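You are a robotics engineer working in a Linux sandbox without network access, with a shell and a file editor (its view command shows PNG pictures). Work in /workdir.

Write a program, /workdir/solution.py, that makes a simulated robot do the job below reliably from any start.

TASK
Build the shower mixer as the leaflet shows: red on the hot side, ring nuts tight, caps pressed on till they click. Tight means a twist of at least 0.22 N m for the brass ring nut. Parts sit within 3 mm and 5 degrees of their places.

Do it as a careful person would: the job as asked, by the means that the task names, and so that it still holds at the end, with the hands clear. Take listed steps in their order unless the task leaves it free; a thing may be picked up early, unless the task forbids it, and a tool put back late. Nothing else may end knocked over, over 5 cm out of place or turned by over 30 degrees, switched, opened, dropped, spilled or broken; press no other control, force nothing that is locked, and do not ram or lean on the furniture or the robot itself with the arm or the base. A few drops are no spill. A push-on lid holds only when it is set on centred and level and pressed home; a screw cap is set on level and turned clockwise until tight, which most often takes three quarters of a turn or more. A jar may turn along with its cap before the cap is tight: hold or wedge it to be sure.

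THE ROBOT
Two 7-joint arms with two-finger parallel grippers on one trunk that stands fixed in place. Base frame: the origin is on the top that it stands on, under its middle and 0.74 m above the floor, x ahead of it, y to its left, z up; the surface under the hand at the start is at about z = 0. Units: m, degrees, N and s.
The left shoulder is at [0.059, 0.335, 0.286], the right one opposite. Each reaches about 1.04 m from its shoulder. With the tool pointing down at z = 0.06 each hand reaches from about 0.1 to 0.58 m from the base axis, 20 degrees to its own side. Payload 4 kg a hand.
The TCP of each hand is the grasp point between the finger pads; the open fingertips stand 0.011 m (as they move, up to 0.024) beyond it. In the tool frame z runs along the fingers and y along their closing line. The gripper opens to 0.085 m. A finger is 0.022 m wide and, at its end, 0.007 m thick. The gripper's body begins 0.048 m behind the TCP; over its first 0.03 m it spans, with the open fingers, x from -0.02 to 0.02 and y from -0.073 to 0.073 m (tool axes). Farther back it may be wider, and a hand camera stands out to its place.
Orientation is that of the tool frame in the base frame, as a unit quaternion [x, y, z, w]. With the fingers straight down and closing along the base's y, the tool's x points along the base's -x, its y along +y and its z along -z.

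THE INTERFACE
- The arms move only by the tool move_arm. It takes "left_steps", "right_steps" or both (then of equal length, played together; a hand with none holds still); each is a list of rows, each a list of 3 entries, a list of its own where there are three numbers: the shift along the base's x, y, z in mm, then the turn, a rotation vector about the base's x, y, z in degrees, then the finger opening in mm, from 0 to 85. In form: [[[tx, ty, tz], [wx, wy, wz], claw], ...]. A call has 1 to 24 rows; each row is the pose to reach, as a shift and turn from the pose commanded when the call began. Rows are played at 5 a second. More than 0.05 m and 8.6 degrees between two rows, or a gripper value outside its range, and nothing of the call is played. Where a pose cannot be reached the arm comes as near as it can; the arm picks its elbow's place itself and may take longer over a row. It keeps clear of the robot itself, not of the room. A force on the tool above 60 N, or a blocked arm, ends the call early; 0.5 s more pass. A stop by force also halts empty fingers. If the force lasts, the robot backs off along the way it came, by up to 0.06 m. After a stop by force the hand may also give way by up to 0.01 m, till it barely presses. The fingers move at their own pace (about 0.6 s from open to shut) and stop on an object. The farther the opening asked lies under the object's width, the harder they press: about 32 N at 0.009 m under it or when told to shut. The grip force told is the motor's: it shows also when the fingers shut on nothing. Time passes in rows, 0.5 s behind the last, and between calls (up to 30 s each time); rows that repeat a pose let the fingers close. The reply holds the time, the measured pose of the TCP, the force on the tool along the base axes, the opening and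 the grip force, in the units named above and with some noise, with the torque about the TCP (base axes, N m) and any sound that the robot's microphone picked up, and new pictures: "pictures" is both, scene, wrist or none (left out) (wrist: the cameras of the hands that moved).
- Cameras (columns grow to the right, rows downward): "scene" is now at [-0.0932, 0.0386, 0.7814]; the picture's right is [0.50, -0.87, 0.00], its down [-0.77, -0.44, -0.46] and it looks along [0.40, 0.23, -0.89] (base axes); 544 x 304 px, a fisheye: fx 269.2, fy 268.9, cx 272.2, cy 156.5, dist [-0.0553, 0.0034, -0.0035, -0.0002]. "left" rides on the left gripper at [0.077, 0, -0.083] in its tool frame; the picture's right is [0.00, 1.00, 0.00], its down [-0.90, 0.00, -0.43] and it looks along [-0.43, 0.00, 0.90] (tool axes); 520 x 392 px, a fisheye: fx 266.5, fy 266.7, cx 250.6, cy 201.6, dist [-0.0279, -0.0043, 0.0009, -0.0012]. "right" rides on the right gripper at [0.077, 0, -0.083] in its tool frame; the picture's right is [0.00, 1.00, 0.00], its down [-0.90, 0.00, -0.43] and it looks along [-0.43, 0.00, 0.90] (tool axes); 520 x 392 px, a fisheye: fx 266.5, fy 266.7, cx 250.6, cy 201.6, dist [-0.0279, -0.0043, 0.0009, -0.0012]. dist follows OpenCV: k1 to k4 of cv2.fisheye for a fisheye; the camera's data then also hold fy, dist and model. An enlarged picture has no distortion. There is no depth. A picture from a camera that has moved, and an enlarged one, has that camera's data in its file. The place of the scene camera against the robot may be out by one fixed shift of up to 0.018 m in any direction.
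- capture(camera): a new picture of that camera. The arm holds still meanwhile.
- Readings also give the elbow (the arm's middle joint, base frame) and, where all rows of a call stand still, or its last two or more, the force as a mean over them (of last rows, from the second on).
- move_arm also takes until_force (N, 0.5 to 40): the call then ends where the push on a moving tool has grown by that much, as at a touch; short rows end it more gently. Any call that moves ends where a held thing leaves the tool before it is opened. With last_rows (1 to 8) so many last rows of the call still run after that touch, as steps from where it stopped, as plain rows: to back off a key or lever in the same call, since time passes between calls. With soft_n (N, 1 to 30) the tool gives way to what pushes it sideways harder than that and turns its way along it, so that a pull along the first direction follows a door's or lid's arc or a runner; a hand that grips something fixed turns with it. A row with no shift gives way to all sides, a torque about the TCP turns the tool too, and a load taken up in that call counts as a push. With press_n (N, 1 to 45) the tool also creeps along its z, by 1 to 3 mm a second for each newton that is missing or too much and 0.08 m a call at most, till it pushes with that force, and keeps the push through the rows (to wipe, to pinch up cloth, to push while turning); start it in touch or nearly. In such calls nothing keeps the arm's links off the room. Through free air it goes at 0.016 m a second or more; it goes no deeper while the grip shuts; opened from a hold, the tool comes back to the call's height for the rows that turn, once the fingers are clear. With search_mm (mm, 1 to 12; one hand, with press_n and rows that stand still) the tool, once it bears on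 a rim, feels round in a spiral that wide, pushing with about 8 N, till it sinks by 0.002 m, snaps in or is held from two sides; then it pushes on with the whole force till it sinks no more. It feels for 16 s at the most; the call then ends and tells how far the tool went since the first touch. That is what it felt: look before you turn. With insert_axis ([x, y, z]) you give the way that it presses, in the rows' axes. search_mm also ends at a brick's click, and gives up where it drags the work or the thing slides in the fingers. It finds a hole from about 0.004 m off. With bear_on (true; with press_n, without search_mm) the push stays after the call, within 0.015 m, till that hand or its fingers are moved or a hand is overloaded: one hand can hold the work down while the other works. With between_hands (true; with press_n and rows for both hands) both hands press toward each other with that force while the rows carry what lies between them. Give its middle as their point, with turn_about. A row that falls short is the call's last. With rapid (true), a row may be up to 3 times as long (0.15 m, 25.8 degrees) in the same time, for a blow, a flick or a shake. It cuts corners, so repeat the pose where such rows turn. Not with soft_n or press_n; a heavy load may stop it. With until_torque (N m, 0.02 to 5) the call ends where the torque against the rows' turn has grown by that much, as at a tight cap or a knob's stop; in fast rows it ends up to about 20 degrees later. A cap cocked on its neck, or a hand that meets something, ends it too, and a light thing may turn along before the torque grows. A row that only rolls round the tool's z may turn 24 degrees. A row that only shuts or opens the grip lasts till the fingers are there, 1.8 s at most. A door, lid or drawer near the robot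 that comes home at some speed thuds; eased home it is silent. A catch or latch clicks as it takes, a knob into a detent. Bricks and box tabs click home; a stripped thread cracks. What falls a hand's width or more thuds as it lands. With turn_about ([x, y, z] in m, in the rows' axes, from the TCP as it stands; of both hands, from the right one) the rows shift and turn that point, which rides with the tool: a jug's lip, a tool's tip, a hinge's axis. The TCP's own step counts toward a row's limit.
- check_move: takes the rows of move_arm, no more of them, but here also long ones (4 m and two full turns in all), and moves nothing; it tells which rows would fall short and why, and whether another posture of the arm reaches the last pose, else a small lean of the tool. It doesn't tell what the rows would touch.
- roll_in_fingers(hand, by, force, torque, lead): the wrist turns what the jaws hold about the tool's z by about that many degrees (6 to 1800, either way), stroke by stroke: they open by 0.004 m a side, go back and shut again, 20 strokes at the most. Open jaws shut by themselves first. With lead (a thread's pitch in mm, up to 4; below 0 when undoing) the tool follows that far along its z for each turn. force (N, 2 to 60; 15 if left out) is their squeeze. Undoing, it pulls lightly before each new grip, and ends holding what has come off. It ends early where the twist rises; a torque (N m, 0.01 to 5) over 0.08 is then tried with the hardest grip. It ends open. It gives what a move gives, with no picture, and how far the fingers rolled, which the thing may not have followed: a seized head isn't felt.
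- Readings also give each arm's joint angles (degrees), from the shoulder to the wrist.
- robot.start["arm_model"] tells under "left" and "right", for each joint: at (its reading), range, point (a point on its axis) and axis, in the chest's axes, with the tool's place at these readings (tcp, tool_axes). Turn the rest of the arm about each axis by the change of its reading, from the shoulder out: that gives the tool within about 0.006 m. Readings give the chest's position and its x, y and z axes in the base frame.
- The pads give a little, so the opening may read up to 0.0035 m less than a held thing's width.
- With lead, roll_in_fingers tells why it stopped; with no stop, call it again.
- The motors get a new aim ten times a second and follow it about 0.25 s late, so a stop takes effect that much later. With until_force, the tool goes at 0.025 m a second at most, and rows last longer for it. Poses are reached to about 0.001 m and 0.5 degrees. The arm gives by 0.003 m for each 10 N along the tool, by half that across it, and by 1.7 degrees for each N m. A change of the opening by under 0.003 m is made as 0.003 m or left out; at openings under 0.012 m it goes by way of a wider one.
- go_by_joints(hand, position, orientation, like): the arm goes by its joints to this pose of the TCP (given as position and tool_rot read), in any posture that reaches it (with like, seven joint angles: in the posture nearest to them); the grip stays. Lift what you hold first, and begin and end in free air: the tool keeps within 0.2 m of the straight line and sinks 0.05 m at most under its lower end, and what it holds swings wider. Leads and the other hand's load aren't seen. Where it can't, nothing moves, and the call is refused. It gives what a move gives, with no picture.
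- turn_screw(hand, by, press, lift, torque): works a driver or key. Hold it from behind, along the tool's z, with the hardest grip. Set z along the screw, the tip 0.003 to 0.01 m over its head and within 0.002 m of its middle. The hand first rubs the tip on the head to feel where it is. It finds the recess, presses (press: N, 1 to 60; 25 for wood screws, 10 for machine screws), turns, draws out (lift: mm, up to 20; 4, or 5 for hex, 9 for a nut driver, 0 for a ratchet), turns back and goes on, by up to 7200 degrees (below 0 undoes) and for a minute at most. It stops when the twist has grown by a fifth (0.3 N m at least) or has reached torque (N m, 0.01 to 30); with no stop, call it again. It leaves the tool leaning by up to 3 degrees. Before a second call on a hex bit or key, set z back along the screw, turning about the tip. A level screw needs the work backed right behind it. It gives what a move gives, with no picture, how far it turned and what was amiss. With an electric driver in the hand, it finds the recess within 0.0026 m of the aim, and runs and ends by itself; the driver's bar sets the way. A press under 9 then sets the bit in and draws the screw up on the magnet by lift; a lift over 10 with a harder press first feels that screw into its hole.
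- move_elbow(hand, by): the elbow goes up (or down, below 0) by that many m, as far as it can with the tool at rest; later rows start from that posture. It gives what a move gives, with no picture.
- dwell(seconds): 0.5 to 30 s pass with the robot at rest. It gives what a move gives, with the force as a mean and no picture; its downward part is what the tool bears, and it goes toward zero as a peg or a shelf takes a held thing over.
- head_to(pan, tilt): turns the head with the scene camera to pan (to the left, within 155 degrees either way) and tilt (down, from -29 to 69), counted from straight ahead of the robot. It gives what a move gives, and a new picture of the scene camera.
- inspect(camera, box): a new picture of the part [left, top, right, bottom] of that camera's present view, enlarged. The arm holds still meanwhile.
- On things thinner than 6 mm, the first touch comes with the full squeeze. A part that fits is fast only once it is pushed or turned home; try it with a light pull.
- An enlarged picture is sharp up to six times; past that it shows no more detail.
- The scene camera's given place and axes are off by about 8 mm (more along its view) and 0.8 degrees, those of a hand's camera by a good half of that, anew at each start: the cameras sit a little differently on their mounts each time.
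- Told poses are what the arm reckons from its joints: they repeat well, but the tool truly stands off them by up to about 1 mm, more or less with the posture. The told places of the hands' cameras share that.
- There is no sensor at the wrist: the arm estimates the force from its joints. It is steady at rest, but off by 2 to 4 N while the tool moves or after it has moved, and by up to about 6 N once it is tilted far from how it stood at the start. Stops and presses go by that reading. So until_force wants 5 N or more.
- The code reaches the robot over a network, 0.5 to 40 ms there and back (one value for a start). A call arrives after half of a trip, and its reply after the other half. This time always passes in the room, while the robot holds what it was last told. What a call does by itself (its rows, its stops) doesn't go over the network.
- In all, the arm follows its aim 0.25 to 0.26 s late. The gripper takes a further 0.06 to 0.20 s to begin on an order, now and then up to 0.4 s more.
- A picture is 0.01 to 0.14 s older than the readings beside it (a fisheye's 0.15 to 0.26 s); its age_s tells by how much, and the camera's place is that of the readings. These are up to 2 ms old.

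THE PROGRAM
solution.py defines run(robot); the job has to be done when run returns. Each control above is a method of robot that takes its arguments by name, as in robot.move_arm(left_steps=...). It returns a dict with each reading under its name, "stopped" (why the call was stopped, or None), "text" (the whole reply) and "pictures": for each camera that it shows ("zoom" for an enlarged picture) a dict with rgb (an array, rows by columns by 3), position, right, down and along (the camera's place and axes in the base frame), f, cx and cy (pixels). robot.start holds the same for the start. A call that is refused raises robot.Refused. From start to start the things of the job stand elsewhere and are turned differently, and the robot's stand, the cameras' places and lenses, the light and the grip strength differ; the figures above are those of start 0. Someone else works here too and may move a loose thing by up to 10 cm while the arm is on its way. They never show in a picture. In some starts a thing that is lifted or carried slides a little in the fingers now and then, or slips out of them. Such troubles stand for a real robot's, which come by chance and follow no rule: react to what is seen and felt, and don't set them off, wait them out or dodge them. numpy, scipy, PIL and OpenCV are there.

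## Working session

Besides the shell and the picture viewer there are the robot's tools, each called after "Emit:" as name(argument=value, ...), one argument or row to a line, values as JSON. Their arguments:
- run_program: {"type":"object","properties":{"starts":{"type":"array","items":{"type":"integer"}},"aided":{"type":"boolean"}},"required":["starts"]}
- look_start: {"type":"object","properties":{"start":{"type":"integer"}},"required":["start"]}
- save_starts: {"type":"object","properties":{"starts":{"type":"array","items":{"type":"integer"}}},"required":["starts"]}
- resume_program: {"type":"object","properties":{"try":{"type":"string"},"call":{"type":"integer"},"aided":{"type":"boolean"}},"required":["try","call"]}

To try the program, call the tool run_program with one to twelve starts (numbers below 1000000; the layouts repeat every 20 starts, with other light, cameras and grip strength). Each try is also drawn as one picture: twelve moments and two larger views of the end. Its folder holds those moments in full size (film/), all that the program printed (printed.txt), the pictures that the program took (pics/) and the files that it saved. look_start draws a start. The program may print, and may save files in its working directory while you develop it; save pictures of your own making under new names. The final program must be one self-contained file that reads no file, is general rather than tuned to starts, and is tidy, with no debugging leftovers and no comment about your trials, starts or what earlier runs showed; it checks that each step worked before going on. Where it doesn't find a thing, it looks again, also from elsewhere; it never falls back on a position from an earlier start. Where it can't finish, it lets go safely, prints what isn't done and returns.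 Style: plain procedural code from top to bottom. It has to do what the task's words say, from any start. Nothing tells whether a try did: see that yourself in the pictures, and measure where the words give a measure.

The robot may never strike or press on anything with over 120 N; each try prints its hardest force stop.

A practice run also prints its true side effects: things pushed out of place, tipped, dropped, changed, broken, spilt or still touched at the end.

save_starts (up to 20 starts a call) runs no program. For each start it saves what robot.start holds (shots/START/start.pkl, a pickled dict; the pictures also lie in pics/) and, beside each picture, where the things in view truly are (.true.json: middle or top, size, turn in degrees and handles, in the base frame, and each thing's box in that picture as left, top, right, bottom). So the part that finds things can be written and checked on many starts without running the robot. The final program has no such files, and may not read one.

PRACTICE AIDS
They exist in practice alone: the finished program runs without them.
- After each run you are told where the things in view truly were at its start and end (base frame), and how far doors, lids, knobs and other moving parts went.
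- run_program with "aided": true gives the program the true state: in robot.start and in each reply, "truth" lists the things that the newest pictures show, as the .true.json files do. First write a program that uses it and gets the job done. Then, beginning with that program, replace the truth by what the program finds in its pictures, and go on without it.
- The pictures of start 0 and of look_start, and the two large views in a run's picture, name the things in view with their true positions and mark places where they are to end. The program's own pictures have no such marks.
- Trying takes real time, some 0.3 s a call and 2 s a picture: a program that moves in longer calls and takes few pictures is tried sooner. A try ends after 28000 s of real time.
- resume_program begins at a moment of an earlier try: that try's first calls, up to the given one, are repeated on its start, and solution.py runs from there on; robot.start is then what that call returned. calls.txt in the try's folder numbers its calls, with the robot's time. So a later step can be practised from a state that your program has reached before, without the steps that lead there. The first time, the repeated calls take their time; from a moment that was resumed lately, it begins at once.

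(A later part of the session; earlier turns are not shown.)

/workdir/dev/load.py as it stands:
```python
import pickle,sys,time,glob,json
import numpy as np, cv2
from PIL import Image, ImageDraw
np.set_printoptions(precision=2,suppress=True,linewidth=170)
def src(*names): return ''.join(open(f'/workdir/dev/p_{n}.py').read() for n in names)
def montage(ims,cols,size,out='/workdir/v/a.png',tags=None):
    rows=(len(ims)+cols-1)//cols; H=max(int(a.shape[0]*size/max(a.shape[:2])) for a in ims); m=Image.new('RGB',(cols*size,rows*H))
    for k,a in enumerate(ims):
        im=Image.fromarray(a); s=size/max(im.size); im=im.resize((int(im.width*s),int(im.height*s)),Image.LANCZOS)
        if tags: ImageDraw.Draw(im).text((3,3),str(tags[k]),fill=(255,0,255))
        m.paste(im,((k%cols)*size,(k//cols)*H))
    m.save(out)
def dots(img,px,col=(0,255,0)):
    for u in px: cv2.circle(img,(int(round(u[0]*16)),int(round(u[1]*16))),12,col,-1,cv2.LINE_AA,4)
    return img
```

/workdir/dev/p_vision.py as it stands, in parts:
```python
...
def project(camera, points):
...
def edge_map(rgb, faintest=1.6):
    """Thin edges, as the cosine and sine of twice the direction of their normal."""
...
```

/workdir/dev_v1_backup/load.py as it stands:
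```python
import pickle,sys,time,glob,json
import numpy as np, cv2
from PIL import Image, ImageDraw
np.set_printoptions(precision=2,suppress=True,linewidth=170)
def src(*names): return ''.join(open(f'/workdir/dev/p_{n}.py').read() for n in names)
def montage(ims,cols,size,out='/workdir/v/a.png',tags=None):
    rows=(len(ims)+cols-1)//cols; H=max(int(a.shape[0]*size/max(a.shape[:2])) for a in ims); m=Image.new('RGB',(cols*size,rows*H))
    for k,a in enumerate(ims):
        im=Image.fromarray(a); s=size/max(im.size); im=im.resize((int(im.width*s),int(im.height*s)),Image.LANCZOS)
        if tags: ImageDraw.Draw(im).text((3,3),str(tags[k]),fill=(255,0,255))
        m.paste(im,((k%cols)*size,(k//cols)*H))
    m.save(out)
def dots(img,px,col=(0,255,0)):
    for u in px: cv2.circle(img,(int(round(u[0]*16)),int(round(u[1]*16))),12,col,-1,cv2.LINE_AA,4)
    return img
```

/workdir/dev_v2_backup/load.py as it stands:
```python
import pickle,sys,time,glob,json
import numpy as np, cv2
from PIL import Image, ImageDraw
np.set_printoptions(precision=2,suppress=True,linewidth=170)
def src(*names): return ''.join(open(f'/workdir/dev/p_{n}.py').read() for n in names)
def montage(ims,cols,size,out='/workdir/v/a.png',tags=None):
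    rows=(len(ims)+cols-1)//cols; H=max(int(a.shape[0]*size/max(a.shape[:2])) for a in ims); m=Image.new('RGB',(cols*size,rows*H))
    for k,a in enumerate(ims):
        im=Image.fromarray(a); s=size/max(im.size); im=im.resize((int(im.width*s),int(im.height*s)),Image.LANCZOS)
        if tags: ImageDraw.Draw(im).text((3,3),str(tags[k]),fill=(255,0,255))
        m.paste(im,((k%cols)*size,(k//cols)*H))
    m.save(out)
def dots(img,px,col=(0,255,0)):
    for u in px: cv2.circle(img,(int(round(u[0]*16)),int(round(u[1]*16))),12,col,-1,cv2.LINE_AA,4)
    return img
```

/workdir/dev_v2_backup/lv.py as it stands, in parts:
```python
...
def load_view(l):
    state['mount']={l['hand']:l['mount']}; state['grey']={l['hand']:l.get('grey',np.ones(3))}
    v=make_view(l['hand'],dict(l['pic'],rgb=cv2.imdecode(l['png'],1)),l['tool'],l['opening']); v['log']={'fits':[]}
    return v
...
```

```bash
cd /workdir; cat dev/p_bench.py
```

```text
# ---------------------------------------------------------------- finding things

def working_hand():
    return min(SHOULDER, key=lambda hand: hand in state["parked"])


def look_down(point, radius, heading=0.0):
    """A picture from high above the point, by the working hand if it can get there."""
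    axes = attitude(heading, -8)
    position = np.r_[point[:2] + 0.1 * axes[:2, 0], 0.42] - axes @ CAMERA_AT
    hand = min(SHOULDER, key=lambda hand: (posture_for(hand, (position, axes)) is None, hand != working_hand()))
    travel(hand, position, axes)
    return take_view(hand, np.r_[point[:2], 0.02], radius)


def find_body():
    """Finds the three sockets, and the hot side by the red cap on the pipe's end."""
    for middle in ([0.29, 0.16], [0.29, -0.05], [0.29, 0.37], [0.37, 0.16]):
        middle = np.r_[middle, SOCKET_TOP]
        view = look_down(middle, 0.22)
        (position, axes), score = best_of(refine(view, "body", guess, (0.003, 0.003, 0.008, 0, 0, 2))
                                          for guess in row_guesses(view, "body", SOCKET_TOP, middle, 0.22))
        for turn in (0, 180):
            turned_axes = turned(yaw_of(axes) + turn)
            ends = [colour_at(view, position + np.array([[side * x, 0, -0.022] for x in (0.113, 0.115, 0.117)]) @ turned_axes.T)
                    for side in (HOT, COLD)]
            note("body", position, yaw_of(turned_axes), score, ends)  #D
            if score > 0.5 and ends == ["red", "blue"]:
                state["body"] = (np.r_[position[:2], SOCKET_TOP], turned_axes)
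                return
    raise CannotFinish("the mixer's body is not to be found")


def fit_mount(hand, sights):
    """Finds the camera's seat on the hand and the body's pose that best explain the sightings. Gives the misfit."""
    def errors(x):
        found = [x[:3] / 0.008, x[3:6] / 0.009]
        for picture, middle, along in sights:
            camera = camera_of(picture, x[:6])
            found.append((camera["origin"] + camera["axes"] @ middle - np.r_[x[6:8], SOCKET_TOP]) / [4e-4, 4e-4, 8e-4])
            found.append((camera["axes"] @ along - [np.cos(x[8]), np.sin(x[8]), 0]) / 0.003)
        return np.concatenate(found)

    position, axes = state["body"]
    fit = least_squares(errors, np.r_[np.zeros(6), position[:2], np.radians(yaw_of(axes))], x_scale=0.001, loss="soft_l1")
    note("mount", hand, fit.x[:3] * 1000, np.degrees(fit.x[3:6]), fit.x[6:8] * 1000, np.degrees(fit.x[8]), np.abs(fit.fun).max())  #D
    state["mount"][hand] = fit.x[:6]
    state["body"] = (np.r_[fit.x[6:8], SOCKET_TOP], turned(np.degrees(fit.x[8])))
    return np.sqrt(np.mean(fit.fun ** 2))


def calibrate(hand):
    """Looks at the body from five sides to learn how the camera sits on the hand, and just where the body is."""
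    middle = state["body"][0]
    bearing = np.degrees(np.arctan2(*(middle - SHOULDER[hand])[1::-1]))
    views = []
    for heading, lean, distance in ((125, 12, 0.19), (65, 0, 0.27), (5, -8, 0.19), (-60, 0, 0.27), (-125, 12, 0.19)):
        axes = attitude(bearing + heading, lean)
        ray = attitude(bearing + heading, lean - 13.5)[:, 2]
        if travel(hand, middle - distance * ray - axes @ CAMERA_AT, axes):
            views.append((take_view(hand, middle, 0.11), ray))
    for span, depths in ((0.02, (-0.008, 0, 0.008)), (0.003, (0,))):
        sights = []
        for view, ray in views:
            view.update(camera_of(view["picture"], state["mount"][hand]))
            guesses = [(state["body"][0] + depth * ray, state["body"][1]) for depth in depths]
            (position, axes), score = best_of(locate(view, "body", guess, span, (0.005, 0.005, 0.008, 1, 1, 2)) for guess in guesses)
            note("cal", hand, (position - middle) * 1000, yaw_of(axes), score)  #D
            if score > 0.5:
                sights.append((view["picture"], (position - view["origin"]) @ view["axes"], axes[:, 0] @ view["axes"]))
                grey = tint_at(view, [position + axes @ [x, y, -0.054] for x in (-0.04, -0.03, 0.03, 0.04) for y in (-0.04, 0.04)])
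                state["grey"][hand] = grey / grey.mean()
        misfit = fit_mount(hand, sights)
    return len(sights) >= 3 and misfit < 2


def socket_at(socket, height):
    position, axes = state["body"]
    return np.r_[(position + socket * SPACING * axes[:, 0])[:2], height]


def tray_at(position):
    for shape, (middle, axes) in state["trays"].items():
        if (np.abs((position - middle) @ axes)[:2] < np.array(RECTANGLES[shape][:2]) / 2).all():
            return shape
    return None


def scan(view, middle, span):
    """Renews the list of loose parts round middle from one picture."""
    found = []
    for score, shape, colour, (position, axes) in sorted(spot_parts(view, middle, span), key=lambda part: -part[0]):
        along, across, _ = (position - state["body"][0]) @ state["body"][1]
        on_body = abs(along) < 0.125 and abs(across) < 0.03
        a_holder = shape in ("sleeve", "diverter cap") and tray_at(position) == "small tray"
        if score < 0.75 or colour not in COLOURS.get(shape, ("plain",)) or on_body or a_holder:
            continue
        if shape != "plate":
            ground = TRAY_FLOOR if tray_at(position) else 0.0
            ray = position + height_of(shape) / 2 * UP - view["origin"]
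            position = position + ray * (ground - position[2]) / ray[2]
        part = {"shape": shape, "colour": colour, "pose": (position, axes), "score": score}
        if not any(overlap(part, other) for other in found):
            found.append(part)
    for old in state["loose"]:
        spot = old["pose"][0][None] + 0.015 * UP
        pixel = project(view, spot)[0]
        in_view = (np.abs(spot[0] - middle)[:2] < span - 0.04).all() and (pixel > 50).all() and \
            (pixel < np.array(view["rgb"].shape[1::-1]) - 50).all() and not hidden(view, spot, state["built"])[0]
        if not in_view and not any(overlap(old, part) for part in found):
            found.append(old)
    state["loose"] = found
    note("scan", *[f"{p['colour'][:2]}.{p['shape'][:6]}{(p['pose'][0] * 1000).round().astype(int).tolist()}{p['score']:.2f}" for p in found])  #D


def overlap(first, second):
    """Whether two finds claim the same room."""
    first, second = sorted((first, second), key=lambda part: part["shape"] != "plate")
    offset = (second["pose"][0] - first["pose"][0]) @ first["pose"][1]
    if first["shape"] == "plate":
        return abs(offset[0]) < 0.112 and abs(offset[1]) < 0.028
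    return np.hypot(*offset[:2]) < 0.02


def survey(heading):
    """Looks over both sides of the body for the trays and the parts."""
    position, axes = state["body"]
    for side in (0.27, 0.0, -0.29):
        middle = position + [-0.02, side, 0]
        view = look_down(middle, 0.21, heading)
        if side:
            fits = {shape: spot_tray(view, shape, middle, 90) for shape in ("small tray", "large tray")}
            shape = max(fits, key=lambda name: fits[name][1])
            note("tray", shape, fits[shape][0][0], yaw_of(fits[shape][0][1]), [f[1] for f in fits.values()])  #D
            if fits[shape][1] > 0.4:
                state["trays"][shape] = fits[shape][0]
        scan(view, middle, 0.2)


# ---------------------------------------------------------------- choosing a grip

def surface(shape):
    """Points on the outside of a thing, in its own axes."""
    if shape in RECTANGLES:
        length, width, height = RECTANGLES[shape]
        x, y = np.meshgrid(np.linspace(-1, 1, 57), np.linspace(-1, 1, 57))
        edge = np.maximum(np.abs(x), np.abs(y)) == 1
        points = [np.c_[x[edge] * length / 2, y[edge] * width / 2, np.full(edge.sum(), height + 0.001)]]
        if shape == "small tray":
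            points += [surface("holder") + [x, -0.07, -0.007] for x in (-0.06, 0, 0.06)]
        if shape == "large tray":
            points.append([[x, y, 0] for x in (-0.042, -0.035, 0.035, 0.042) for y in np.linspace(-0.108, -0.032, 20)])
        return np.concatenate(points)
    if shape == "body":
        pipe = [[x, y, -0.012] for x in np.arange(-0.11, 0.111, 0.005) for y in (-0.012, 0.012)]
        stub = [[x, y, -0.014] for y in np.arange(-0.045, 0.046, 0.005) for x in (-0.008, 0.008)]
        return np.concatenate([pipe, stub] + [surface(name) + offset for name, offset in solids_of(shape)])
    corners = np.array(SECTIONS[shape][0]) / 1000
    rings = [first + share * (last - first) for first, last in zip(corners, corners[1:])
             for share in np.linspace(0, 1, int(np.linalg.norm(last - first) / 0.012) + 2)]
    angle = np.linspace(0, 2 * np.pi, 16, endpoint=False)
    return np.concatenate([np.c_[radius * np.cos(angle), radius * np.sin(angle), 0 * angle + height] for radius, height in rings])


def obstacles(near, without):
    """The things round a place as sets of points. All behind the kit counts as taken by the leaflet."""
    things = [(part["shape"], part["pose"]) for part in state["loose"] if part is not without]
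    things += [("body", state["body"]), *state["trays"].items(), *state["built"]]
    clouds = [position + surface(shape) @ axes.T for shape, (position, axes) in things]
    y, z = (grid.ravel() for grid in np.meshgrid(near[1] + np.arange(-0.14, 0.14, 0.01), np.arange(0, 0.27, 0.01)))
    clouds.append(np.c_[leaflet_at(z), y, z])
    clouds = [cloud[np.linalg.norm((cloud - near)[:, :2], axis=1) < np.clip(0.06 + cloud[:, 2] - near[2], 0.06, 0.17)]
              for cloud in clouds]
    return [cloud for cloud in clouds if len(cloud)]


def crowding(position, axes, opening, clouds):
    """Grows as the hand in this pose comes near the things; above 100 it would touch one."""
    if not clouds:
        return 0.0
    local = ((np.concatenate(clouds) - position) @ axes).astype(np.float32)
    boxes = np.array(hand_boxes(opening), np.float32)
    outside = np.maximum(np.maximum(boxes[:, :1] - local, local - boxes[:, 1:]), 0)
    gaps = np.sqrt((outside ** 2).sum(2).min(0))
    gaps = np.minimum.reduceat(gaps, np.cumsum([0] + [len(cloud) for cloud in clouds[:-1]]))
    return float(np.sum(40 * np.exp(-gaps / 0.004) + 100 * (gaps < 0.001)))


def grip_pose(shape, foot, heading, lean):
    """The tool's pose for holding an upright part whose foot is here."""
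    width, lowest = HANDLING[shape][:2]
    axes, slope = attitude(heading, lean), np.sin(np.radians(lean))
    contact = foot + (lowest + (0.011 - 0.012 * slope) * slope) * UP
    return contact - axes @ [-0.012 * slope, 0, tip_reach(width)], axes


def best_heading(hand, shape, pose, lean, clouds):
    """The cost and the heading of the freest grip with this lean. Grips that failed at this place cost more."""
    headings = yaw_of(pose[1]) + (np.array([0, 180]) if shape == "plate" else np.arange(0, 360, 7.5))
    failed = [heading for who, place, heading in state["failed"] if who == hand and np.hypot(*(place - pose[0])[:2]) < 0.01]
    choices = [(np.inf, 0.0)]
    for heading in headings:
        position, axes = grip_pose(shape, pose[0], heading, lean)
        joints = posture_for(hand, (np.r_[position[:2], CRUISE], axes), (position - 0.004 * UP, axes))
        if joints is not None:
            cost = crowding(position, axes, HANDLING[shape][0] + 0.01, clouds)
            cost += (joints[6] / 100) ** 2 + abs(joints[2]) / 10
            cost += sum(15 + 40 * np.cos(np.radians(heading - other)) ** 8 for other in failed)
            choices.append((cost, heading))
    return min(choices)


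def plan_grip(part, seat, leans=LEANS):
    """The cost, the hand, its lean, and its headings at the part and at the part's place."""
    shape = part["shape"]
    here, there = obstacles(part["pose"][0], part), obstacles(seat[0], part)
    plans = []
    for hand in SHOULDER:
        for lean in leans:
            if plans and min(plans)[0] < 0.4 * lean:
                break
            first, pick_heading = best_heading(hand, shape, part["pose"], lean, here)
            second, place_heading = best_heading(hand, shape, seat, lean, there)
            plans.append((first + second + 0.4 * lean + 4 * (hand in state["parked"]), hand, lean, pick_heading, place_heading))
    note("plan", shape, part["pose"][0], sorted(plans)[:2])  #D
    return min(plans)
```

```bash
cd /workdir; cat dev/p_task.py; cat dev/d_log.py
```

```text
# ---------------------------------------------------------------- fetching a part

def mixer():
    """All that stands of the mixer, as things that hide others."""
    return [("body", state["body"]), *state["built"]]


def seat_of(shape, socket):
    return socket_at(socket, HANDLING[shape][3]), state["body"][1]


def sight_part(hand, part, span):
    """Takes a close look at a part and renews its pose."""
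    shape, pose = part["shape"], part["pose"]
    view = take_view(hand, pose[0] + height_of(shape) / 2 * UP, radius_of(shape) + span + 0.008)
    pose, score = locate(view, shape, pose, span, (0.002, 0.002, 0.0007, 0, 0, 2 * (shape == "plate")), among=mixer())
    mark(view, shape, pose, score)  #D
    note("sight", shape, pose[0] * 1000, (pose[0] - part["pose"][0]) * 1000, score)  #D
    if score < 0.5 or (shape in COLOURS and colour_of(view, shape, pose) != part["colour"]):
        return False
    part["pose"] = pose
    return True


def close_on(hand, position, axes, width):
    """Feels its way down to the pose and grips. Tells whether a thing of this width is in the fingers."""
    line(hand, position, axes, step=0.005, until_force=7)
    if np.linalg.norm(reading(hand, "position") - position) < 0.002:
        set_opening(hand, max(width - 0.012, 0))
        if abs(reading(hand, "width") - width + 0.001) < 0.003:
            return True
        set_opening(hand, width + 0.01)
    return False


def pick(hand, part, heading, lean):
    """Grips a part, looking again on the way down. Gives the part's pose in the tool's axes, or None."""
    shape = part["shape"]
    width, lowest = HANDLING[shape][:2]
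    turn = heading - yaw_of(part["pose"][1])
    above = height_of(shape) - lowest + 0.01

    def aim(height):
        position, axes = grip_pose(shape, part["pose"][0], yaw_of(part["pose"][1]) + turn, lean)
        return position + height * UP, axes

    state["opening"][hand] = width + 0.01
    if travel(hand, *aim(CRUISE - aim(0)[0][2])) and sight_part(hand, part, 0.012):
        line(hand, *aim(above))
        if sight_part(hand, part, 0.004) and close_on(hand, *aim(0), width):
            position, axes = tool_pose(hand)
            return (part["pose"][0] - position) @ axes * [1, 0, 1], axes.T @ part["pose"][1]
    state["failed"].append((hand, part["pose"][0], heading))
    return None


def holding(hand):
    return reading(hand, "grasp_force") > 5 and reading(hand, "width") > state["opening"][hand] + 0.003


def held_pose(hand, grip):
    position, axes = tool_pose(hand)
    return position + axes @ grip[0], axes @ grip[1]


def tool_for(grip, pose):
    """The tool's pose that gives the held part this pose."""
    axes = pose[1] @ grip[1].T
    return pose[0] - axes @ grip[0], axes


def sight_held(hand, view, shape, grip):
    """Measures how a part sits in the fingers; it may have slid or swivelled there."""
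    position, axes = tool_pose(hand)
    foot, part_axes = held_pose(hand, grip)
    slack = (0.002, 0.001, 0.002, 1, 4, 1.0 * (shape == "plate"))
    pose, score = locate(view, shape, (foot, part_axes), 0.004, slack, axes)
    if score < 0.62:
        contact = position + tip_reach(HANDLING[shape][0]) * axes[:, 2]
        tries = []
        for slide in (-0.004, 0, 0.004, 0.008, 0.012):
            for swivel in (-20, -10, 0, 10, 20):
                turn = Rotation.from_rotvec(swivel * axes[:, 1], degrees=True).as_matrix()
                guess = (contact + turn @ (foot - contact) + slide * axes[:, 2], turn @ part_axes)
                tries.append(search(view, shape, guess, axes.T[:2], 0.012))
        tries = [refine(view, shape, guess, slack, axes) for guess, _ in sorted(tries, key=lambda fit: -fit[1])[:4]]
        pose, score = best_of(tries + [(pose, score)])
    mark(view, shape, pose, score)  #D
    note("held", shape, ((pose[0] - position) @ axes - grip[0]) * 1000, turn_between(part_axes, pose[1]) @ axes, score)  #D
    return ((pose[0] - position) @ axes, axes.T @ pose[1]) if score > 0.4 else grip


def find_part(shape, colour):
    """The loose parts of this kind; looks over the bench again if none is known."""
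    for heading in (None, 0, 70, -70):
        if heading is not None:
            survey(heading)
        parts = [part for part in state["loose"] if (part["shape"], part["colour"]) == (shape, colour)]
        if parts:
            break
    return parts


def forget(part):
    state["loose"] = [other for other in state["loose"] if other is not part]


def look_round(point):
    scan(look_down(point, 0.17), np.r_[point[:2], 0], 0.16)


# ---------------------------------------------------------------- putting a part on

def offer(hand, shape, socket, grip, heading, lean):
    """Sights the held part and its place in one picture, then lowers it. Gives its grip once it rests there, or None."""
    rest, home = HANDLING[shape][2:]
    base = "socket" if "cartridge" in shape else "short cartridge" if socket == MIDDLE else "long cartridge"
    base_pose = (socket_at(socket, SOCKET_TOP if base == "socket" else HANDLING[base][3]), LEVEL)
    top = base_pose[0][2] + height_of("long cartridge" if shape == "plate" else base)
    others = [thing for thing in mixer() if np.linalg.norm(thing[1][0] - base_pose[0]) > 0.003]
    upright = turned(heading + yaw_of(attitude(0, lean) @ grip[1]))
    aside = np.zeros(3) if base == "socket" else [-0.065, 0, 0] if shape == "plate" else turned(heading) @ [-0.03, 0, 0]
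    if shape == "plate":
        upright = turned(yaw_of(state["body"][1]) + 180 * round((yaw_of(upright) - yaw_of(state["body"][1])) / 180))
    position, axes = tool_for(grip, (np.r_[base_pose[0][:2], top + 0.025] + aside, upright))
    rise(hand)
    if not (holding(hand) and travel(hand, np.r_[position[:2], CRUISE], axes)):
        state["failed"] += [(hand, base_pose[0], heading)] * int(holding(hand))
        return None
    for attempt in range(4):
        line(hand, *tool_for(grip, (np.r_[base_pose[0][:2], top + 0.016] + aside, upright)))
        if not holding(hand):
            return None
        view = take_view(hand, np.r_[base_pose[0][:2], top + 0.01] + np.divide(aside, 2), radius_of(shape) + 0.022)
        grip = sight_held(hand, view, shape, grip)
        if shape == "plate":
            view = take_view(hand, base_pose[0] + 0.05 * UP, 0.04)
        found, score = locate(view, base, base_pose, 0.004, (0.001, 0.001, 0.0002, 0, 0, 0), among=others + [(shape, held_pose(hand, grip))])
        mark(view, base, found, score)  #D
        note("target", (found[0] - base_pose[0]) * 1000, score)  #D
        spot = (found if score > 0.45 else base_pose)[0][:2]
        state["body"][0][:2] += 0.3 * (spot - socket_at(socket, 0)[:2])
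        line(hand, *tool_for(grip, (np.r_[spot, top + 0.007], upright)))
        depth = rest + 0.002 if "cap" in shape else rest - 0.003
        line(hand, *tool_for(grip, (np.r_[spot, depth], upright)), step=0.004, until_force=7)
        note("foot", held_pose(hand, grip)[0] * 1000)  #D
        if holding(hand) and held_pose(hand, grip)[0][2] > rest + 0.0028:
            play(hand, [tool_pose(hand)] * 10, press_n=10, search_mm=3, insert_axis=[0, 0, -1])
            note("foot", held_pose(hand, grip)[0] * 1000)  #D
        if not holding(hand):
            return None
        if held_pose(hand, grip)[0][2] < rest + 0.0028:
            return grip
        rise(hand, reading(hand, "position")[2] + top + 0.016 - held_pose(hand, grip)[0][2])
    state["failed"].append((hand, base_pose[0], heading))
    return None


def let_go(hand):
    set_opening(hand, min(reading(hand, "width") + 0.012, 0.085))
    rise(hand, 0.17)


def set_down(hand):
    """Lowers what the hand holds until it bears on something, and lets go."""
    if holding(hand):
        line(hand, np.r_[reading(hand, "position")[:2], 0.022], step=0.004, until_force=7)
    let_go(hand)


def put_back(hand, part, grip, heading, lean):
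    """Stands the held part where it came from."""
    position, axes = tool_for(grip, (part["pose"][0], turned(yaw_of(attitude(heading, lean) @ grip[1]))))
    if travel(hand, np.r_[position[:2], CRUISE], axes):
        line(hand, position + 0.025 * UP, axes)
    set_down(hand)


def push_cartridge(hand, shape, grip):
    """Pushes a held cartridge past its seal, as hard as it needs, until it stands on the socket's floor."""
    before = np.inf
    for force in (22, 24, 30, 34, 40, 45, 45):
        play(hand, [tool_pose(hand)] * 12, press_n=force, insert_axis=[0, 0, -1])
        to_go = held_pose(hand, grip)[0][2] - HANDLING[shape][3]
        note("foot", held_pose(hand, grip)[0] * 1000)  #D
        if to_go < 0.0007 or before - 0.0003 < to_go < 0.004:
            return True
        before = to_go
    return False


def push_cap(hand, forces):
    """Presses down harder and harder until a click is heard."""
    clicks = state["clicks"]
    for force in forces:
        if state["clicks"] == clicks:
            play(hand, [tool_pose(hand)] * 8, press_n=force, insert_axis=[0, 0, -1])


def press_cap(part):
    """Presses a cap that rests on its stem with the tips of the shut fingers."""
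    shape = part["shape"]
    _, hand, _, heading, _ = plan_grip(part, part["pose"], [0])
    axes = attitude(heading)
    state["opening"][hand] = 0.05
    if not (travel(hand, np.r_[part["pose"][0][:2], CRUISE], axes) and sight_part(hand, part, 0.004)):
        return
    set_opening(hand, 0.0)
    line(hand, part["pose"][0] + (height_of(shape) + tip_reach(0) + 0.004) * UP, axes)
    push_cap(hand, (15, 26, 34, 40, 45, 45))
    rise(hand)
    set_opening(hand, 0.05)


def tighten(hand):
    """Screws the held nut down until the twist has risen to the torque wanted."""
    for _ in range(4):
        reply = call("roll_in_fingers", hand=hand, by=1200, lead=NUT_PITCH, torque=NUT_TORQUE, force=20)
        if "torque asked" in reply["text"]:
            return True
    return False


def on_mixer(hand, shape, socket):
    """The pose of such a part on this socket, if the hand's camera sees one there from any of three sides."""
    rest, home = HANDLING[shape][2:]
    guesses = [(socket_at(socket, height), state["body"][1]) for height in np.arange(home, rest + 0.001, 0.004)]
    for heading in (None, 30, -30):
        if heading is not None:
            travel(hand, socket_at(socket, CRUISE), attitude(heading))
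        view = take_view(hand, socket_at(socket, home + height_of(shape) / 2), radius_of(shape) + 0.015)
        pose, score = best_of(locate(view, shape, guess, 0.004, (0.002, 0.002, 0.003, 1, 1, 1), among=mixer()) for guess in guesses)
        mark(view, shape, pose, score)  #D
        note("check", (pose[0] - socket_at(socket, home)) * 1000, turn_between(state["body"][1], pose[1]), score)  #D
        if score > 0.5 and np.hypot(*(pose[0] - socket_at(socket, 0))[:2]) < 0.004:
            return pose
    return None


def fetch_and_fit(shape, colour, socket):
    """Brings a loose part to its socket and makes it fast. Tells whether it is fast, or None if it never set out."""
    seat = seat_of(shape, socket)
    plans = [(plan_grip(part, seat), part) for part in find_part(shape, colour)]
    if not plans:
        raise CannotFinish(f"no {shape} is to be found")
    (cost, hand, lean, heading, place_heading), part = min(plans, key=lambda plan: plan[0][0])
    grip = pick(hand, part, heading, lean) if np.isfinite(cost) else None
    forget(part)
    state["clicks"] = 0
    resting = grip and offer(hand, shape, socket, grip, place_heading, lean)
    if grip and not resting and not holding(hand):
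        let_go(hand)
        survey(0)
        travel(hand, np.r_[seat[0][:2], CRUISE], attitude(place_heading, lean))
        return False
    if not resting:
        if grip:
            put_back(hand, part, grip, heading, lean)
        look_round(part["pose"][0])
        return None
    if "cap" in shape:
        push_cap(hand, (14, 24))
        return state["clicks"] > 0
    return make_fast(hand, shape, resting) if shape != "nut" or lean == 0 else False


def make_fast(hand, shape, grip):
    return tighten(hand) if shape == "nut" else "cartridge" not in shape or push_cartridge(hand, shape, grip)


def refit(part, socket):
    """Makes a part fast that rests on its socket."""
    shape = part["shape"]
    if "cap" in shape:
        press_cap(part)
        return state["clicks"] > 0
    _, hand, lean, heading, _ = plan_grip(part, seat_of(shape, socket), [0] if shape == "nut" else LEANS)
    grip = pick(hand, part, heading, lean)
    return grip is not None and make_fast(hand, shape, grip)


def install(shape, colour, socket):
    """Puts a part on, makes it fast and checks by sight that it is home."""
    rest, home = HANDLING[shape][2:]
    pose = None
    for _ in range(10):
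        if pose is None:
            fast = fetch_and_fit(shape, colour, socket)
        else:
            fast = refit({"shape": shape, "colour": colour, "pose": (pose[0], state["body"][1])}, socket)
        if fast is not None:
            let_go(working_hand())
            pose = on_mixer(working_hand(), shape, socket)
            if pose is not None and (fast or rest == home) and pose[0][2] < home + 0.0028:
                state["built"].append((shape, seat_of(shape, socket)))
                return
    raise CannotFinish(f"the {shape} does not go home")


def begin(robot):
    state.update(robot=robot, start=robot.start, now=robot.start, parked=set(), aim={}, clicks=0,
                 body=(np.array([0.25, 0.16, SOCKET_TOP]), turned(90)), trays={}, loose=[], built=[], failed=[],
                 mount={hand: np.zeros(6) for hand in SHOULDER}, grey={hand: np.ones(3) for hand in SHOULDER},
                 opening={hand: 0.085 for hand in SHOULDER})


def build():
    for _, shape, colour, socket in LEAFLET[len(state["built"]):]:
        checkpoint(f"s{len(state['built'])}")  #D
        install(shape, colour, socket)


def run(robot):
    begin(robot)
    try:
        find_body()
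        for hand in ("right", "left"):
            if not (calibrate(hand) or calibrate(hand)):
                raise CannotFinish(f"the {hand} camera's views of the body do not agree")
        survey(0)
        build()
    except (CannotFinish, robot.Refused) as trouble:
        print(f"Stopping: {trouble}.")
    for hand in SHOULDER:
        if holding(hand):
            set_down(hand)
        park(hand)
    undone = [step[0] for step in LEAFLET[len(state["built"]):]]
    print("Not done: " + ", ".join(undone) if undone else "The mixer is built.")


# ---- development only
import pickle, time, traceback
np.set_printoptions(precision=4, suppress=True, linewidth=200)
LOGF = open('log.txt', 'w'); VIEWS = []; NCALL = [0]
def fmt(a):
    if isinstance(a, (float, np.floating)): return f"{a:.4g}"
    if isinstance(a, np.ndarray): return '[' + ' '.join(f"{v:.4g}" if abs(v) > 5e-5 else '0' for v in a.ravel()) + ']'
    if isinstance(a, (list, tuple)): return '(' + ', '.join(fmt(v) for v in a) + ')'
    return str(a)
def note(*a):
    LOGF.write('# ' + ' '.join(fmt(v) for v in a) + '\n'); LOGF.flush()
_call = call
def call(control, **k):
    try:
        r = _call(control, **k)
    except Exception as e:
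        note('REFUSED', control, e); raise
    NCALL[0] += 1
    h = k.get('hand') or k.get('camera') or ('left' if 'left_steps' in k else 'right')
    if control not in ('inspect', 'dwell') and h + '_position' in r:
        p, a = tool_pose(h); c = Rotation.from_matrix(a).as_euler('ZYX', degrees=True)
        o = {n: v for n, v in k.items() if 'steps' not in n and n not in ('hand', 'position', 'orientation', 'like')}
        extra = [l for l in r['text'].split('\n') if l.strip() and not l.startswith(('left_', 'right_', 'clock', 'chest', 'head pan', 'left joints allow', 'right joints allow'))]
        extra = [l.replace('the force on the tool changed by as much as was asked', 'TOUCH').split('; the commanded pose')[0] for l in extra if not l.startswith('stops so far')]
        LOGF.write(f"{NCALL[0]} {control[:4]} {h[0]} t{r['clock']} p{(p*1000).round(1).tolist()} hd{c[0]:.1f} ln{-c[1]:.1f} rl{c[2]%360-180:.1f} F{r[h+'_force']} T{r[h+'_ft_torque']} w{r[h+'_width']*1000:.1f} g{r[h+'_grasp_force']} j{[round(v) for v in r[h+'_joint angles']]} e{r[h+'_elbow'][2]:.2f} {o or ''} {'>> ' + ' | '.join(extra) if extra else ''}\n".replace(', ', ' '))
        LOGF.flush()
    return r
_take_view = take_view
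def take_view(hand, point, radius):
    v = _take_view(hand, point, radius)
    VIEWS.append(dict(n=NCALL[0], hand=hand, pic={k: x for k, x in v['picture'].items() if k != 'rgb'}, png=cv2.imencode('.png', v['rgb'])[1], tool=v['tool'], opening=v['opening'], point=np.array(point), radius=radius, mount=state['mount'][hand].copy(), grey=state['grey'][hand].copy(), fits=[], built=list(state['built'])))
    v['log'] = VIEWS[-1]
    LOGF.write(f"{NCALL[0]} view {len(VIEWS)-1}\n")
    return v
def mark(view, shape, pose, score):
    view['log']['fits'].append((shape, pose, score))
CK = {}
def checkpoint(tag):
    CK[tag] = pickle.dumps(dict({k: v for k, v in state.items() if k not in ('robot', 'now', 'masks', 'start')}, ncall=NCALL[0], clock=state['now']['clock'],
        start={k: (v if k != 'pictures' else {h: dict(p, rgb=p['rgb'].shape) for h, p in v.items()}) for k, v in state['start'].items() if k not in ('truth', 'arm_model')}))
    note('CHECKPOINT', tag, NCALL[0])
def restore(robot, blob):
    s = pickle.loads(blob); NCALL[0] = s.pop('ncall')
    for p in s['start']['pictures'].values(): p['rgb'] = np.zeros(p['rgb'], np.uint8)
    state.update(s); state['aim'] = {}; state['robot'] = robot; state['now'] = robot.start
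_run = run
def run(robot):
    t = time.process_time()
    try:
        (globals().get('experiment') or _run)(robot)
    except Exception:
        note(traceback.format_exc()); print(traceback.format_exc()[-600:])
    finally:
        note('cpu', time.process_time() - t)
        pickle.dump(dict(views=VIEWS, ck=CK), open('log.pkl', 'wb'))
```

```bash
cd /workdir; cat dev/e15.py; cat dev/t9.py; cat dev/t10.py; cat dev/t5.py; cat dev/ck.py
```

```text
def truth_now():
    return call('capture', camera='left')['truth'] + call('capture', camera='scene')['truth']
def experiment(robot):
    begin(robot); find_body(); calibrate('left'); survey(0)
    rng = np.random.default_rng(int(abs(robot.start['pictures']['left']['f']) * 1e4))
    body = state['body'][0]; used = []
    for part in sorted(state['loose'], key=lambda p: ('cartridge' not in p['shape'], p['shape'] != 'plate')):
        shape = part['shape']
        here = obstacles(part['pose'][0], part)
        cost, lean, heading = min((c + 0.4 * l, l, h) for l in range(0, 46, 5) for c, h in [best_heading('left', shape, part['pose'], l, here)])
        if not np.isfinite(cost) or pick('left', part, heading, lean) is None:
            print('skip', shape); continue
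        forget(part)
        for _ in range(200):
            p = np.r_[body[:2] + [rng.uniform(-0.14, 0.06), rng.uniform(-0.3, 0.33)], CRUISE]
            a = attitude(rng.uniform(-180, 180), 0 if shape == 'plate' else rng.uniform(0, 50))
            if shape == 'plate': p[:2] = body[:2] + [rng.uniform(-0.03, 0), rng.uniform(-0.14, -0.03)]; a = attitude(-90 + rng.uniform(-10, 10))
            others = [q['pose'][0] for q in state['loose']] + used
            if posture_for('left', (p, a)) is not None and clearance('left', posture_for('left', (p, a)))[0] > 0 and (shape == 'plate' or min(np.hypot(*(p - q)[:2]) for q in others) > 0.06): break
        used.append(p); travel('left', p, a)
        if shape != 'plate': line('left', p - [0, 0, 0.06 * (abs(p[0] - body[0]) > 0.09)])
        set_opening('left', 0.08)
    D = []
    for x in (-0.13, 0.05):
        for y in (-0.36, -0.18, 0, 0.18, 0.36):
            m = np.r_[body[:2] + [x, y], 0.012]
            v = look_down(m, 0.13); v['log']['kind'] = 'patch'
            T = v['log']['truth'] = call('capture', camera=v['hand'])['truth']
            for t in T:
                c = np.array(t['centre'])
                if np.abs(c - m)[:2].max() < 0.09 and max(t['size']) < 0.09:
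                    w = take_view(v['hand'], c, 0.06); w['log']['kind'] = 'close'; w['log']['truth'] = t
                    D.append((t['name'][:10], t.get('tilt')))
    print(D)
import sys; sys.path.insert(0,'/workdir/dev')
from lv import *
from t5 import kind
def note(*a): pass
s=int(sys.argv[1]); ims=[];tags=[]
V=pickle.load(open(f'/workdir/runs/027_start{s}/log.pkl','rb'))['views']
for k,l in enumerate(V):
    if l.get('kind')!='close' or (sys.argv[2:] and str(k) not in sys.argv[2:]): continue
    t=l['truth']; c=np.array(t['centre']); shape,col=kind(t['name']); v=load_view(l)
    t0=time.time(); fits=spot_fallen(v,shape,np.r_[c[:2],0.012]); dt=time.time()-t0
    ray=(c-v['origin'])/np.linalg.norm(c-v['origin'])
    d=[np.linalg.norm(np.cross(middle_of(shape,f[0])-c,ray)) for f in fits]; j=int(np.argmax(np.array(d)<0.012)); p,sc,co=fits[j]
    print(s,k,l['hand'][0],t['name'][:14],t['tilt'],f'{dt:.0f}s rank',j,(middle_of(shape,p)-c)*1000,round(tilt_of(p[1])),f'{sc:.2f}/{co:.2f}',colour_of(v,shape,p),'| others',[f'{f[1]:.2f}/{f[2]:.2f}{colour_of(v,shape,f[0])[:2]}' for i,f in enumerate(fits[:4]) if d[i]>0.012],flush=True)
    im=v['rgb'].copy()
    for f,cl in list(zip(fits,[(0,255,0),(255,0,255)])): dots(im,draw(v,f[0],*outline(v,shape,f[0]))[0],cl)
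    ims.append(im); tags.append(f'{s} {k} {fits[0][1]:.2f} {fits[1][1]:.2f}')
montage(ims,5,300,tags=tags,out=f'/workdir/v/f{s}.png')
import sys; sys.path.insert(0,'/workdir/dev')
from lv import *
from t5 import kind
def note(*a): pass
ims=[];tags=[]
for a in sys.argv[1:]:
    s,k=map(int,a.split(','))
    V=pickle.load(open(f'/workdir/runs/027_start{s}/log.pkl','rb'))['views']
    P=[l for l in V[:k] if l.get('kind')=='patch'][-1]; t=V[k]['truth']; shape,col=kind(t['name']); v=load_view(P)
    fits=spot_fallen(v,shape,np.r_[P['point'][:2],0.012]); im=v['rgb'].copy()
    for (p,sc),c in zip(fits[:6],[(0,255,0),(255,0,255),(0,255,255),(255,128,0),(0,0,255),(255,255,255)]):
        px=draw(v,p,*outline(v,shape,p))[0]; dots(im,px,c)
    ims.append(im); tags.append(f"{a} {shape} "+' '.join(f'{sc:.2f}' for _,sc in fits[:6]))
    ims.append(np.repeat((np.hypot(*v['edges'].transpose(2,0,1))*255).astype(np.uint8)[...,None],3,2)); tags.append('')
montage(ims,4,380,tags=tags)
# offline: plans and routes for all layouts from the truth
import sys; sys.path.insert(0,'dev')
from load import *
exec(src('head','motion','vision','bench','task'))
def note(*a): pass
def truth(k):
    T={}
    for f in glob.glob(f'shots/{k}/**/*.true.json',recursive=True):
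        for t in json.load(open(f))['things']: T[(t['name'],*t['centre'][:2])]=t
    return list(T.values())
def kind(n):
    for key,sh,col in (('red mixer','long cartridge','red'),('blue mixer','long cartridge','blue'),('white mixer','short cartridge','plain'),('nut','nut','brass'),('plate','plate','plain'),('sleeve','sleeve','plain'),('handle','handle','plain'),('red index','index cap','red'),('blue index','index cap','blue'),('diverter','diverter cap','plain')):
        if key in n: return sh,col
class Fake:
    Refused=KeyError
    def __init__(s):
        s.start={}; s.t=0; s.via=0; s.worst=0
        for h,p in (('left',[.43,.55,.29]),('right',[.37,.04,.28])): s.put(h,np.array(p),attitude(180))
    def put(s,h,p,a,q=None):
        s.start.update({f'{h}_position':p,f'{h}_tool_rot':Rotation.from_matrix(a).as_quat(),f'{h}_joint angles':posture(h,p,a,0) if q is None else q,'text':'','stopped':None}); return s.start
    def go_by_joints(s,hand,position,orientation,like):
        q0=s.start[f'{hand}_joint angles']; s.t+=0.6+np.abs(q0-like).max()/20
        assert np.linalg.norm(pose_of(hand,like)[0]-position)<1e-6,(hand,position,like)
        assert np.abs(pose_of(hand,like)[1]-Rotation.from_quat(orientation).as_matrix()).max()<1e-6
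        s.ends=np.minimum(getattr(s,'ends',1),clearance(hand,np.array(like))[0])
        s.via+=np.allclose(like[1:6],DRAWN_IN)
        for q in np.linspace(q0,like,30):
            c=clearance(hand,q)-np.minimum(clearance(hand,q0),clearance(hand,np.array(like))); s.low=np.minimum(getattr(s,'low',c),c)
        return s.put(hand,np.array(position),Rotation.from_quat(orientation).as_matrix(),np.array(like))
def rise(h,height=CRUISE):
    p,a=tool_pose(h)
    if p[2]<height-0.003: R.put(h,np.r_[p[:2],height],a)
if __name__=='__main__':
  for k in map(int,sys.argv[1:]):
    T=truth(k); R=Fake(); begin(R); t0=time.time()
    B=(0.26,0.17) if k==11 else (0.31,0.22) if k in (0,6,8,15,19) else (0.31,0.12)
    state['body']=(np.r_[B,SOCKET_TOP],turned(90))
    for t in T:
        if kind(t['name']):
            sh,col=kind(t['name']); state['loose'].append(dict(shape=sh,colour=col,pose=(np.r_[t['centre'][:2],t['foot_top_z'][0]],turned(t['yaw']))))
    state['trays']={'small tray':(np.r_[B[0]-0.03,B[1]+0.26,0.011],turned(90)),'large tray':(np.r_[B[0]-0.03,B[1]-0.295,0.011],turned(90))}
    out=[]
    for name,sh,col,sock in LEAFLET:
        seat=(socket_at(sock,HANDLING[sh][3]),state['body'][1])
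        P=[(plan_grip(p,seat),p) for p in state['loose'] if (p['shape'],p['colour'])==(sh,col)]
        if not P: out.append(sh[:4]+'?'); state['built'].append((sh,seat)); continue
        (c,h,ln,h1,h2),p=min(P,key=lambda x:x[0][0]); forget(p)
        if np.isfinite(c):
            for foot,hd in ((p['pose'][0],h1),(seat[0],h2)):
                q,a=grip_pose(sh,foot,hd,ln); assert travel(h,np.r_[q[:2],CRUISE],a)
        state['built'].append((sh,seat)); out.append(f"{sh[:3]}:{h[0]}{ln}/{c:.0f}")
    print(k,' '.join(out),f'| t {R.t:.0f} via {R.via} low',(R.low*1000).round(),round(R.ends*1000),f'cpu {time.time()-t0:.0f}')
import sys,pickle,base64,zlib
c=pickle.load(open(f'/workdir/runs/{sys.argv[1]}/log.pkl','rb'))['ck'][sys.argv[2]]
open('/workdir/dev/blob.py','w').write(f"import base64,zlib\nBLOB=zlib.decompress(base64.b64decode({base64.b64encode(zlib.compress(c))!r}))\n")
s=pickle.loads(c); print('ncall',s['ncall'],'clock',s.get('clock'))
L=[l.split() for l in open(f'/workdir/runs/{sys.argv[1]}/calls.txt')]
print([' '.join(l) for l in L if abs(float(l[1])-s.get('clock',0))<0.3])
```

```bash
cd /workdir; cat dev/lv.py
python3 - <<'E'
import pickle,numpy as np
for s in (2,6,13):
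    V=pickle.load(open(f'runs/024_start{s}/log.pkl','rb'))['views']
    print(s,[(k,l['hand'][0],(l['tool'][0]*1000).round().tolist(),round(l['opening'],3)) for k,l in enumerate(V) if l['radius']==0.21])
E
```

```text
# lv.py run_dir view_indices... : montage of logged views with fits
import sys; sys.path.insert(0,'/workdir/dev')
from load import *
exec(src('head','motion','vision'))
def load_view(l):
    state['mount']={l['hand']:l['mount']}; state['grey']={l['hand']:l.get('grey',np.ones(3))}
    v=make_view(l['hand'],dict(l['pic'],rgb=cv2.imdecode(l['png'],1)),l['tool'],l['opening']); v['log']={'fits':[]}
    return v
if __name__=='__main__':
    args=[a for a in sys.argv[1:] if not a.startswith('-')]; raw='-r' in sys.argv
    ims=[];tags=[]
    for a in args:
        if not a.replace(':','').isdigit(): V=pickle.load(open(f'/workdir/runs/{a}/log.pkl','rb'))['views']; d=a; continue
        for k in (range(*map(int,a.split(':'))) if ':' in a else [int(a)]):
            if k>=len(V): break
            l=V[k]; v=load_view(l); im=v['rgb'].copy()
            for (shape,pose,sc),col in zip([] if raw else l['fits'],[(0,255,0),(255,0,255),(0,255,255),(255,128,0)]*9):
                px=draw(v,pose,*outline(v,shape,pose,[(s,p) for s,p,_ in l['fits'] if p is not pose]+l['built']))[0]
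                dots(im,px[::2],col)
            ims.append(im); tags.append(f"{d} {k} "+' '.join(f"{sc:.2f}" for _,_,sc in l['fits']))
    n=len(ims); cols=1 if n==1 else 2 if n in(2,4) else 3 if n<=6 else 4
    montage(ims,cols,520 if n<=4 else 450 if n<=6 else 350,tags=tags)
2 [(6, 'l', [302.0, 390.0, 349.0], 0.085), (7, 'l', [302.0, 120.0, 348.0], 0.085), (8, 'l', [302.0, -170.0, 348.0], 0.085), (37, 'l', [302.0, 390.0, 348.0], 0.07), (38, 'l', [302.0, 120.0, 348.0], 0.07), (39, 'l', [302.0, -170.0, 349.0], 0.07), (40, 'l', [302.0, 390.0, 348.0], 0.07), (41, 'l', [302.0, 120.0, 348.0], 0.07), (42, 'l', [302.0, -170.0, 348.0], 0.07)]
6 [(6, 'l', [301.0, 491.0, 349.0], 0.085), (7, 'l', [301.0, 220.0, 349.0], 0.085), (8, 'l', [301.0, -69.0, 349.0], 0.085), (37, 'l', [302.0, 491.0, 348.0], 0.07), (38, 'l', [301.0, 220.0, 348.0], 0.07), (39, 'l', [301.0, -70.0, 349.0], 0.07), (40, 'l', [301.0, 490.0, 348.0], 0.07), (41, 'l', [301.0, 220.0, 348.0], 0.07), (42, 'l', [301.0, -70.0, 348.0], 0.07)]
13 [(6, 'l', [301.0, 390.0, 348.0], 0.085), (7, 'l', [302.0, 120.0, 349.0], 0.085), (8, 'l', [302.0, -171.0, 349.0], 0.085), (36, 'l', [302.0, 390.0, 348.0], 0.07), (37, 'l', [301.0, 120.0, 348.0], 0.07), (38, 'l', [302.0, -171.0, 349.0], 0.07), (39, 'l', [301.0, 389.0, 349.0], 0.07), (40, 'l', [302.0, 120.0, 349.0], 0.07), (41, 'l', [301.0, -171.0, 349.0], 0.07)]
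```

```bash
cd /workdir; cat > dev/t11.py <<'E'
import sys; sys.path.insert(0,'/workdir/dev')
from lv import *
def plan_view(view, middle, span, pitch=0.001):
    steps = np.arange(-span, span, pitch)
    east, north = np.meshgrid(middle[0] + steps, middle[1] + steps)
    pixels = project(view, np.dstack([east, north, np.full(east.shape, 0.01)])).astype(np.float32)
    return cv2.remap(view["rgb"], pixels, None, cv2.INTER_LINEAR), east, north
ims=[]
s=int(sys.argv[1])
V=pickle.load(open(f'runs/024_start{s}/log.pkl','rb'))['views']
for a,b in zip(V[6:9],V[-3:]):
    va,vb=load_view(a),load_view(b); print(va['rgb'].shape)
    A,B=(plan_view(v,a['point'],0.22)[0] for v in (va,vb))
    ea,eb=(edge_map(x,3) for x in (A,B))
    old=np.max([ (np.roll(ea,(i,j),(0,1))*eb).sum(2) for i in (-1,0,1) for j in (-1,0,1)],axis=0)
    new=np.maximum((eb**2).sum(2)-1.5*old,0)
    dens=cv2.GaussianBlur(new,(0,0),7)
    im=np.clip(new[...,None]*[255,255,255]+dens[...,None]*[1500,0,0],0,255).astype(np.uint8)
    ims+= [A,B,im]
montage(ims,3,440)
E
python3 dev/t11.py 6
```

```text
(520, 520, 3)
(520, 520, 3)
(520, 520, 3)
```

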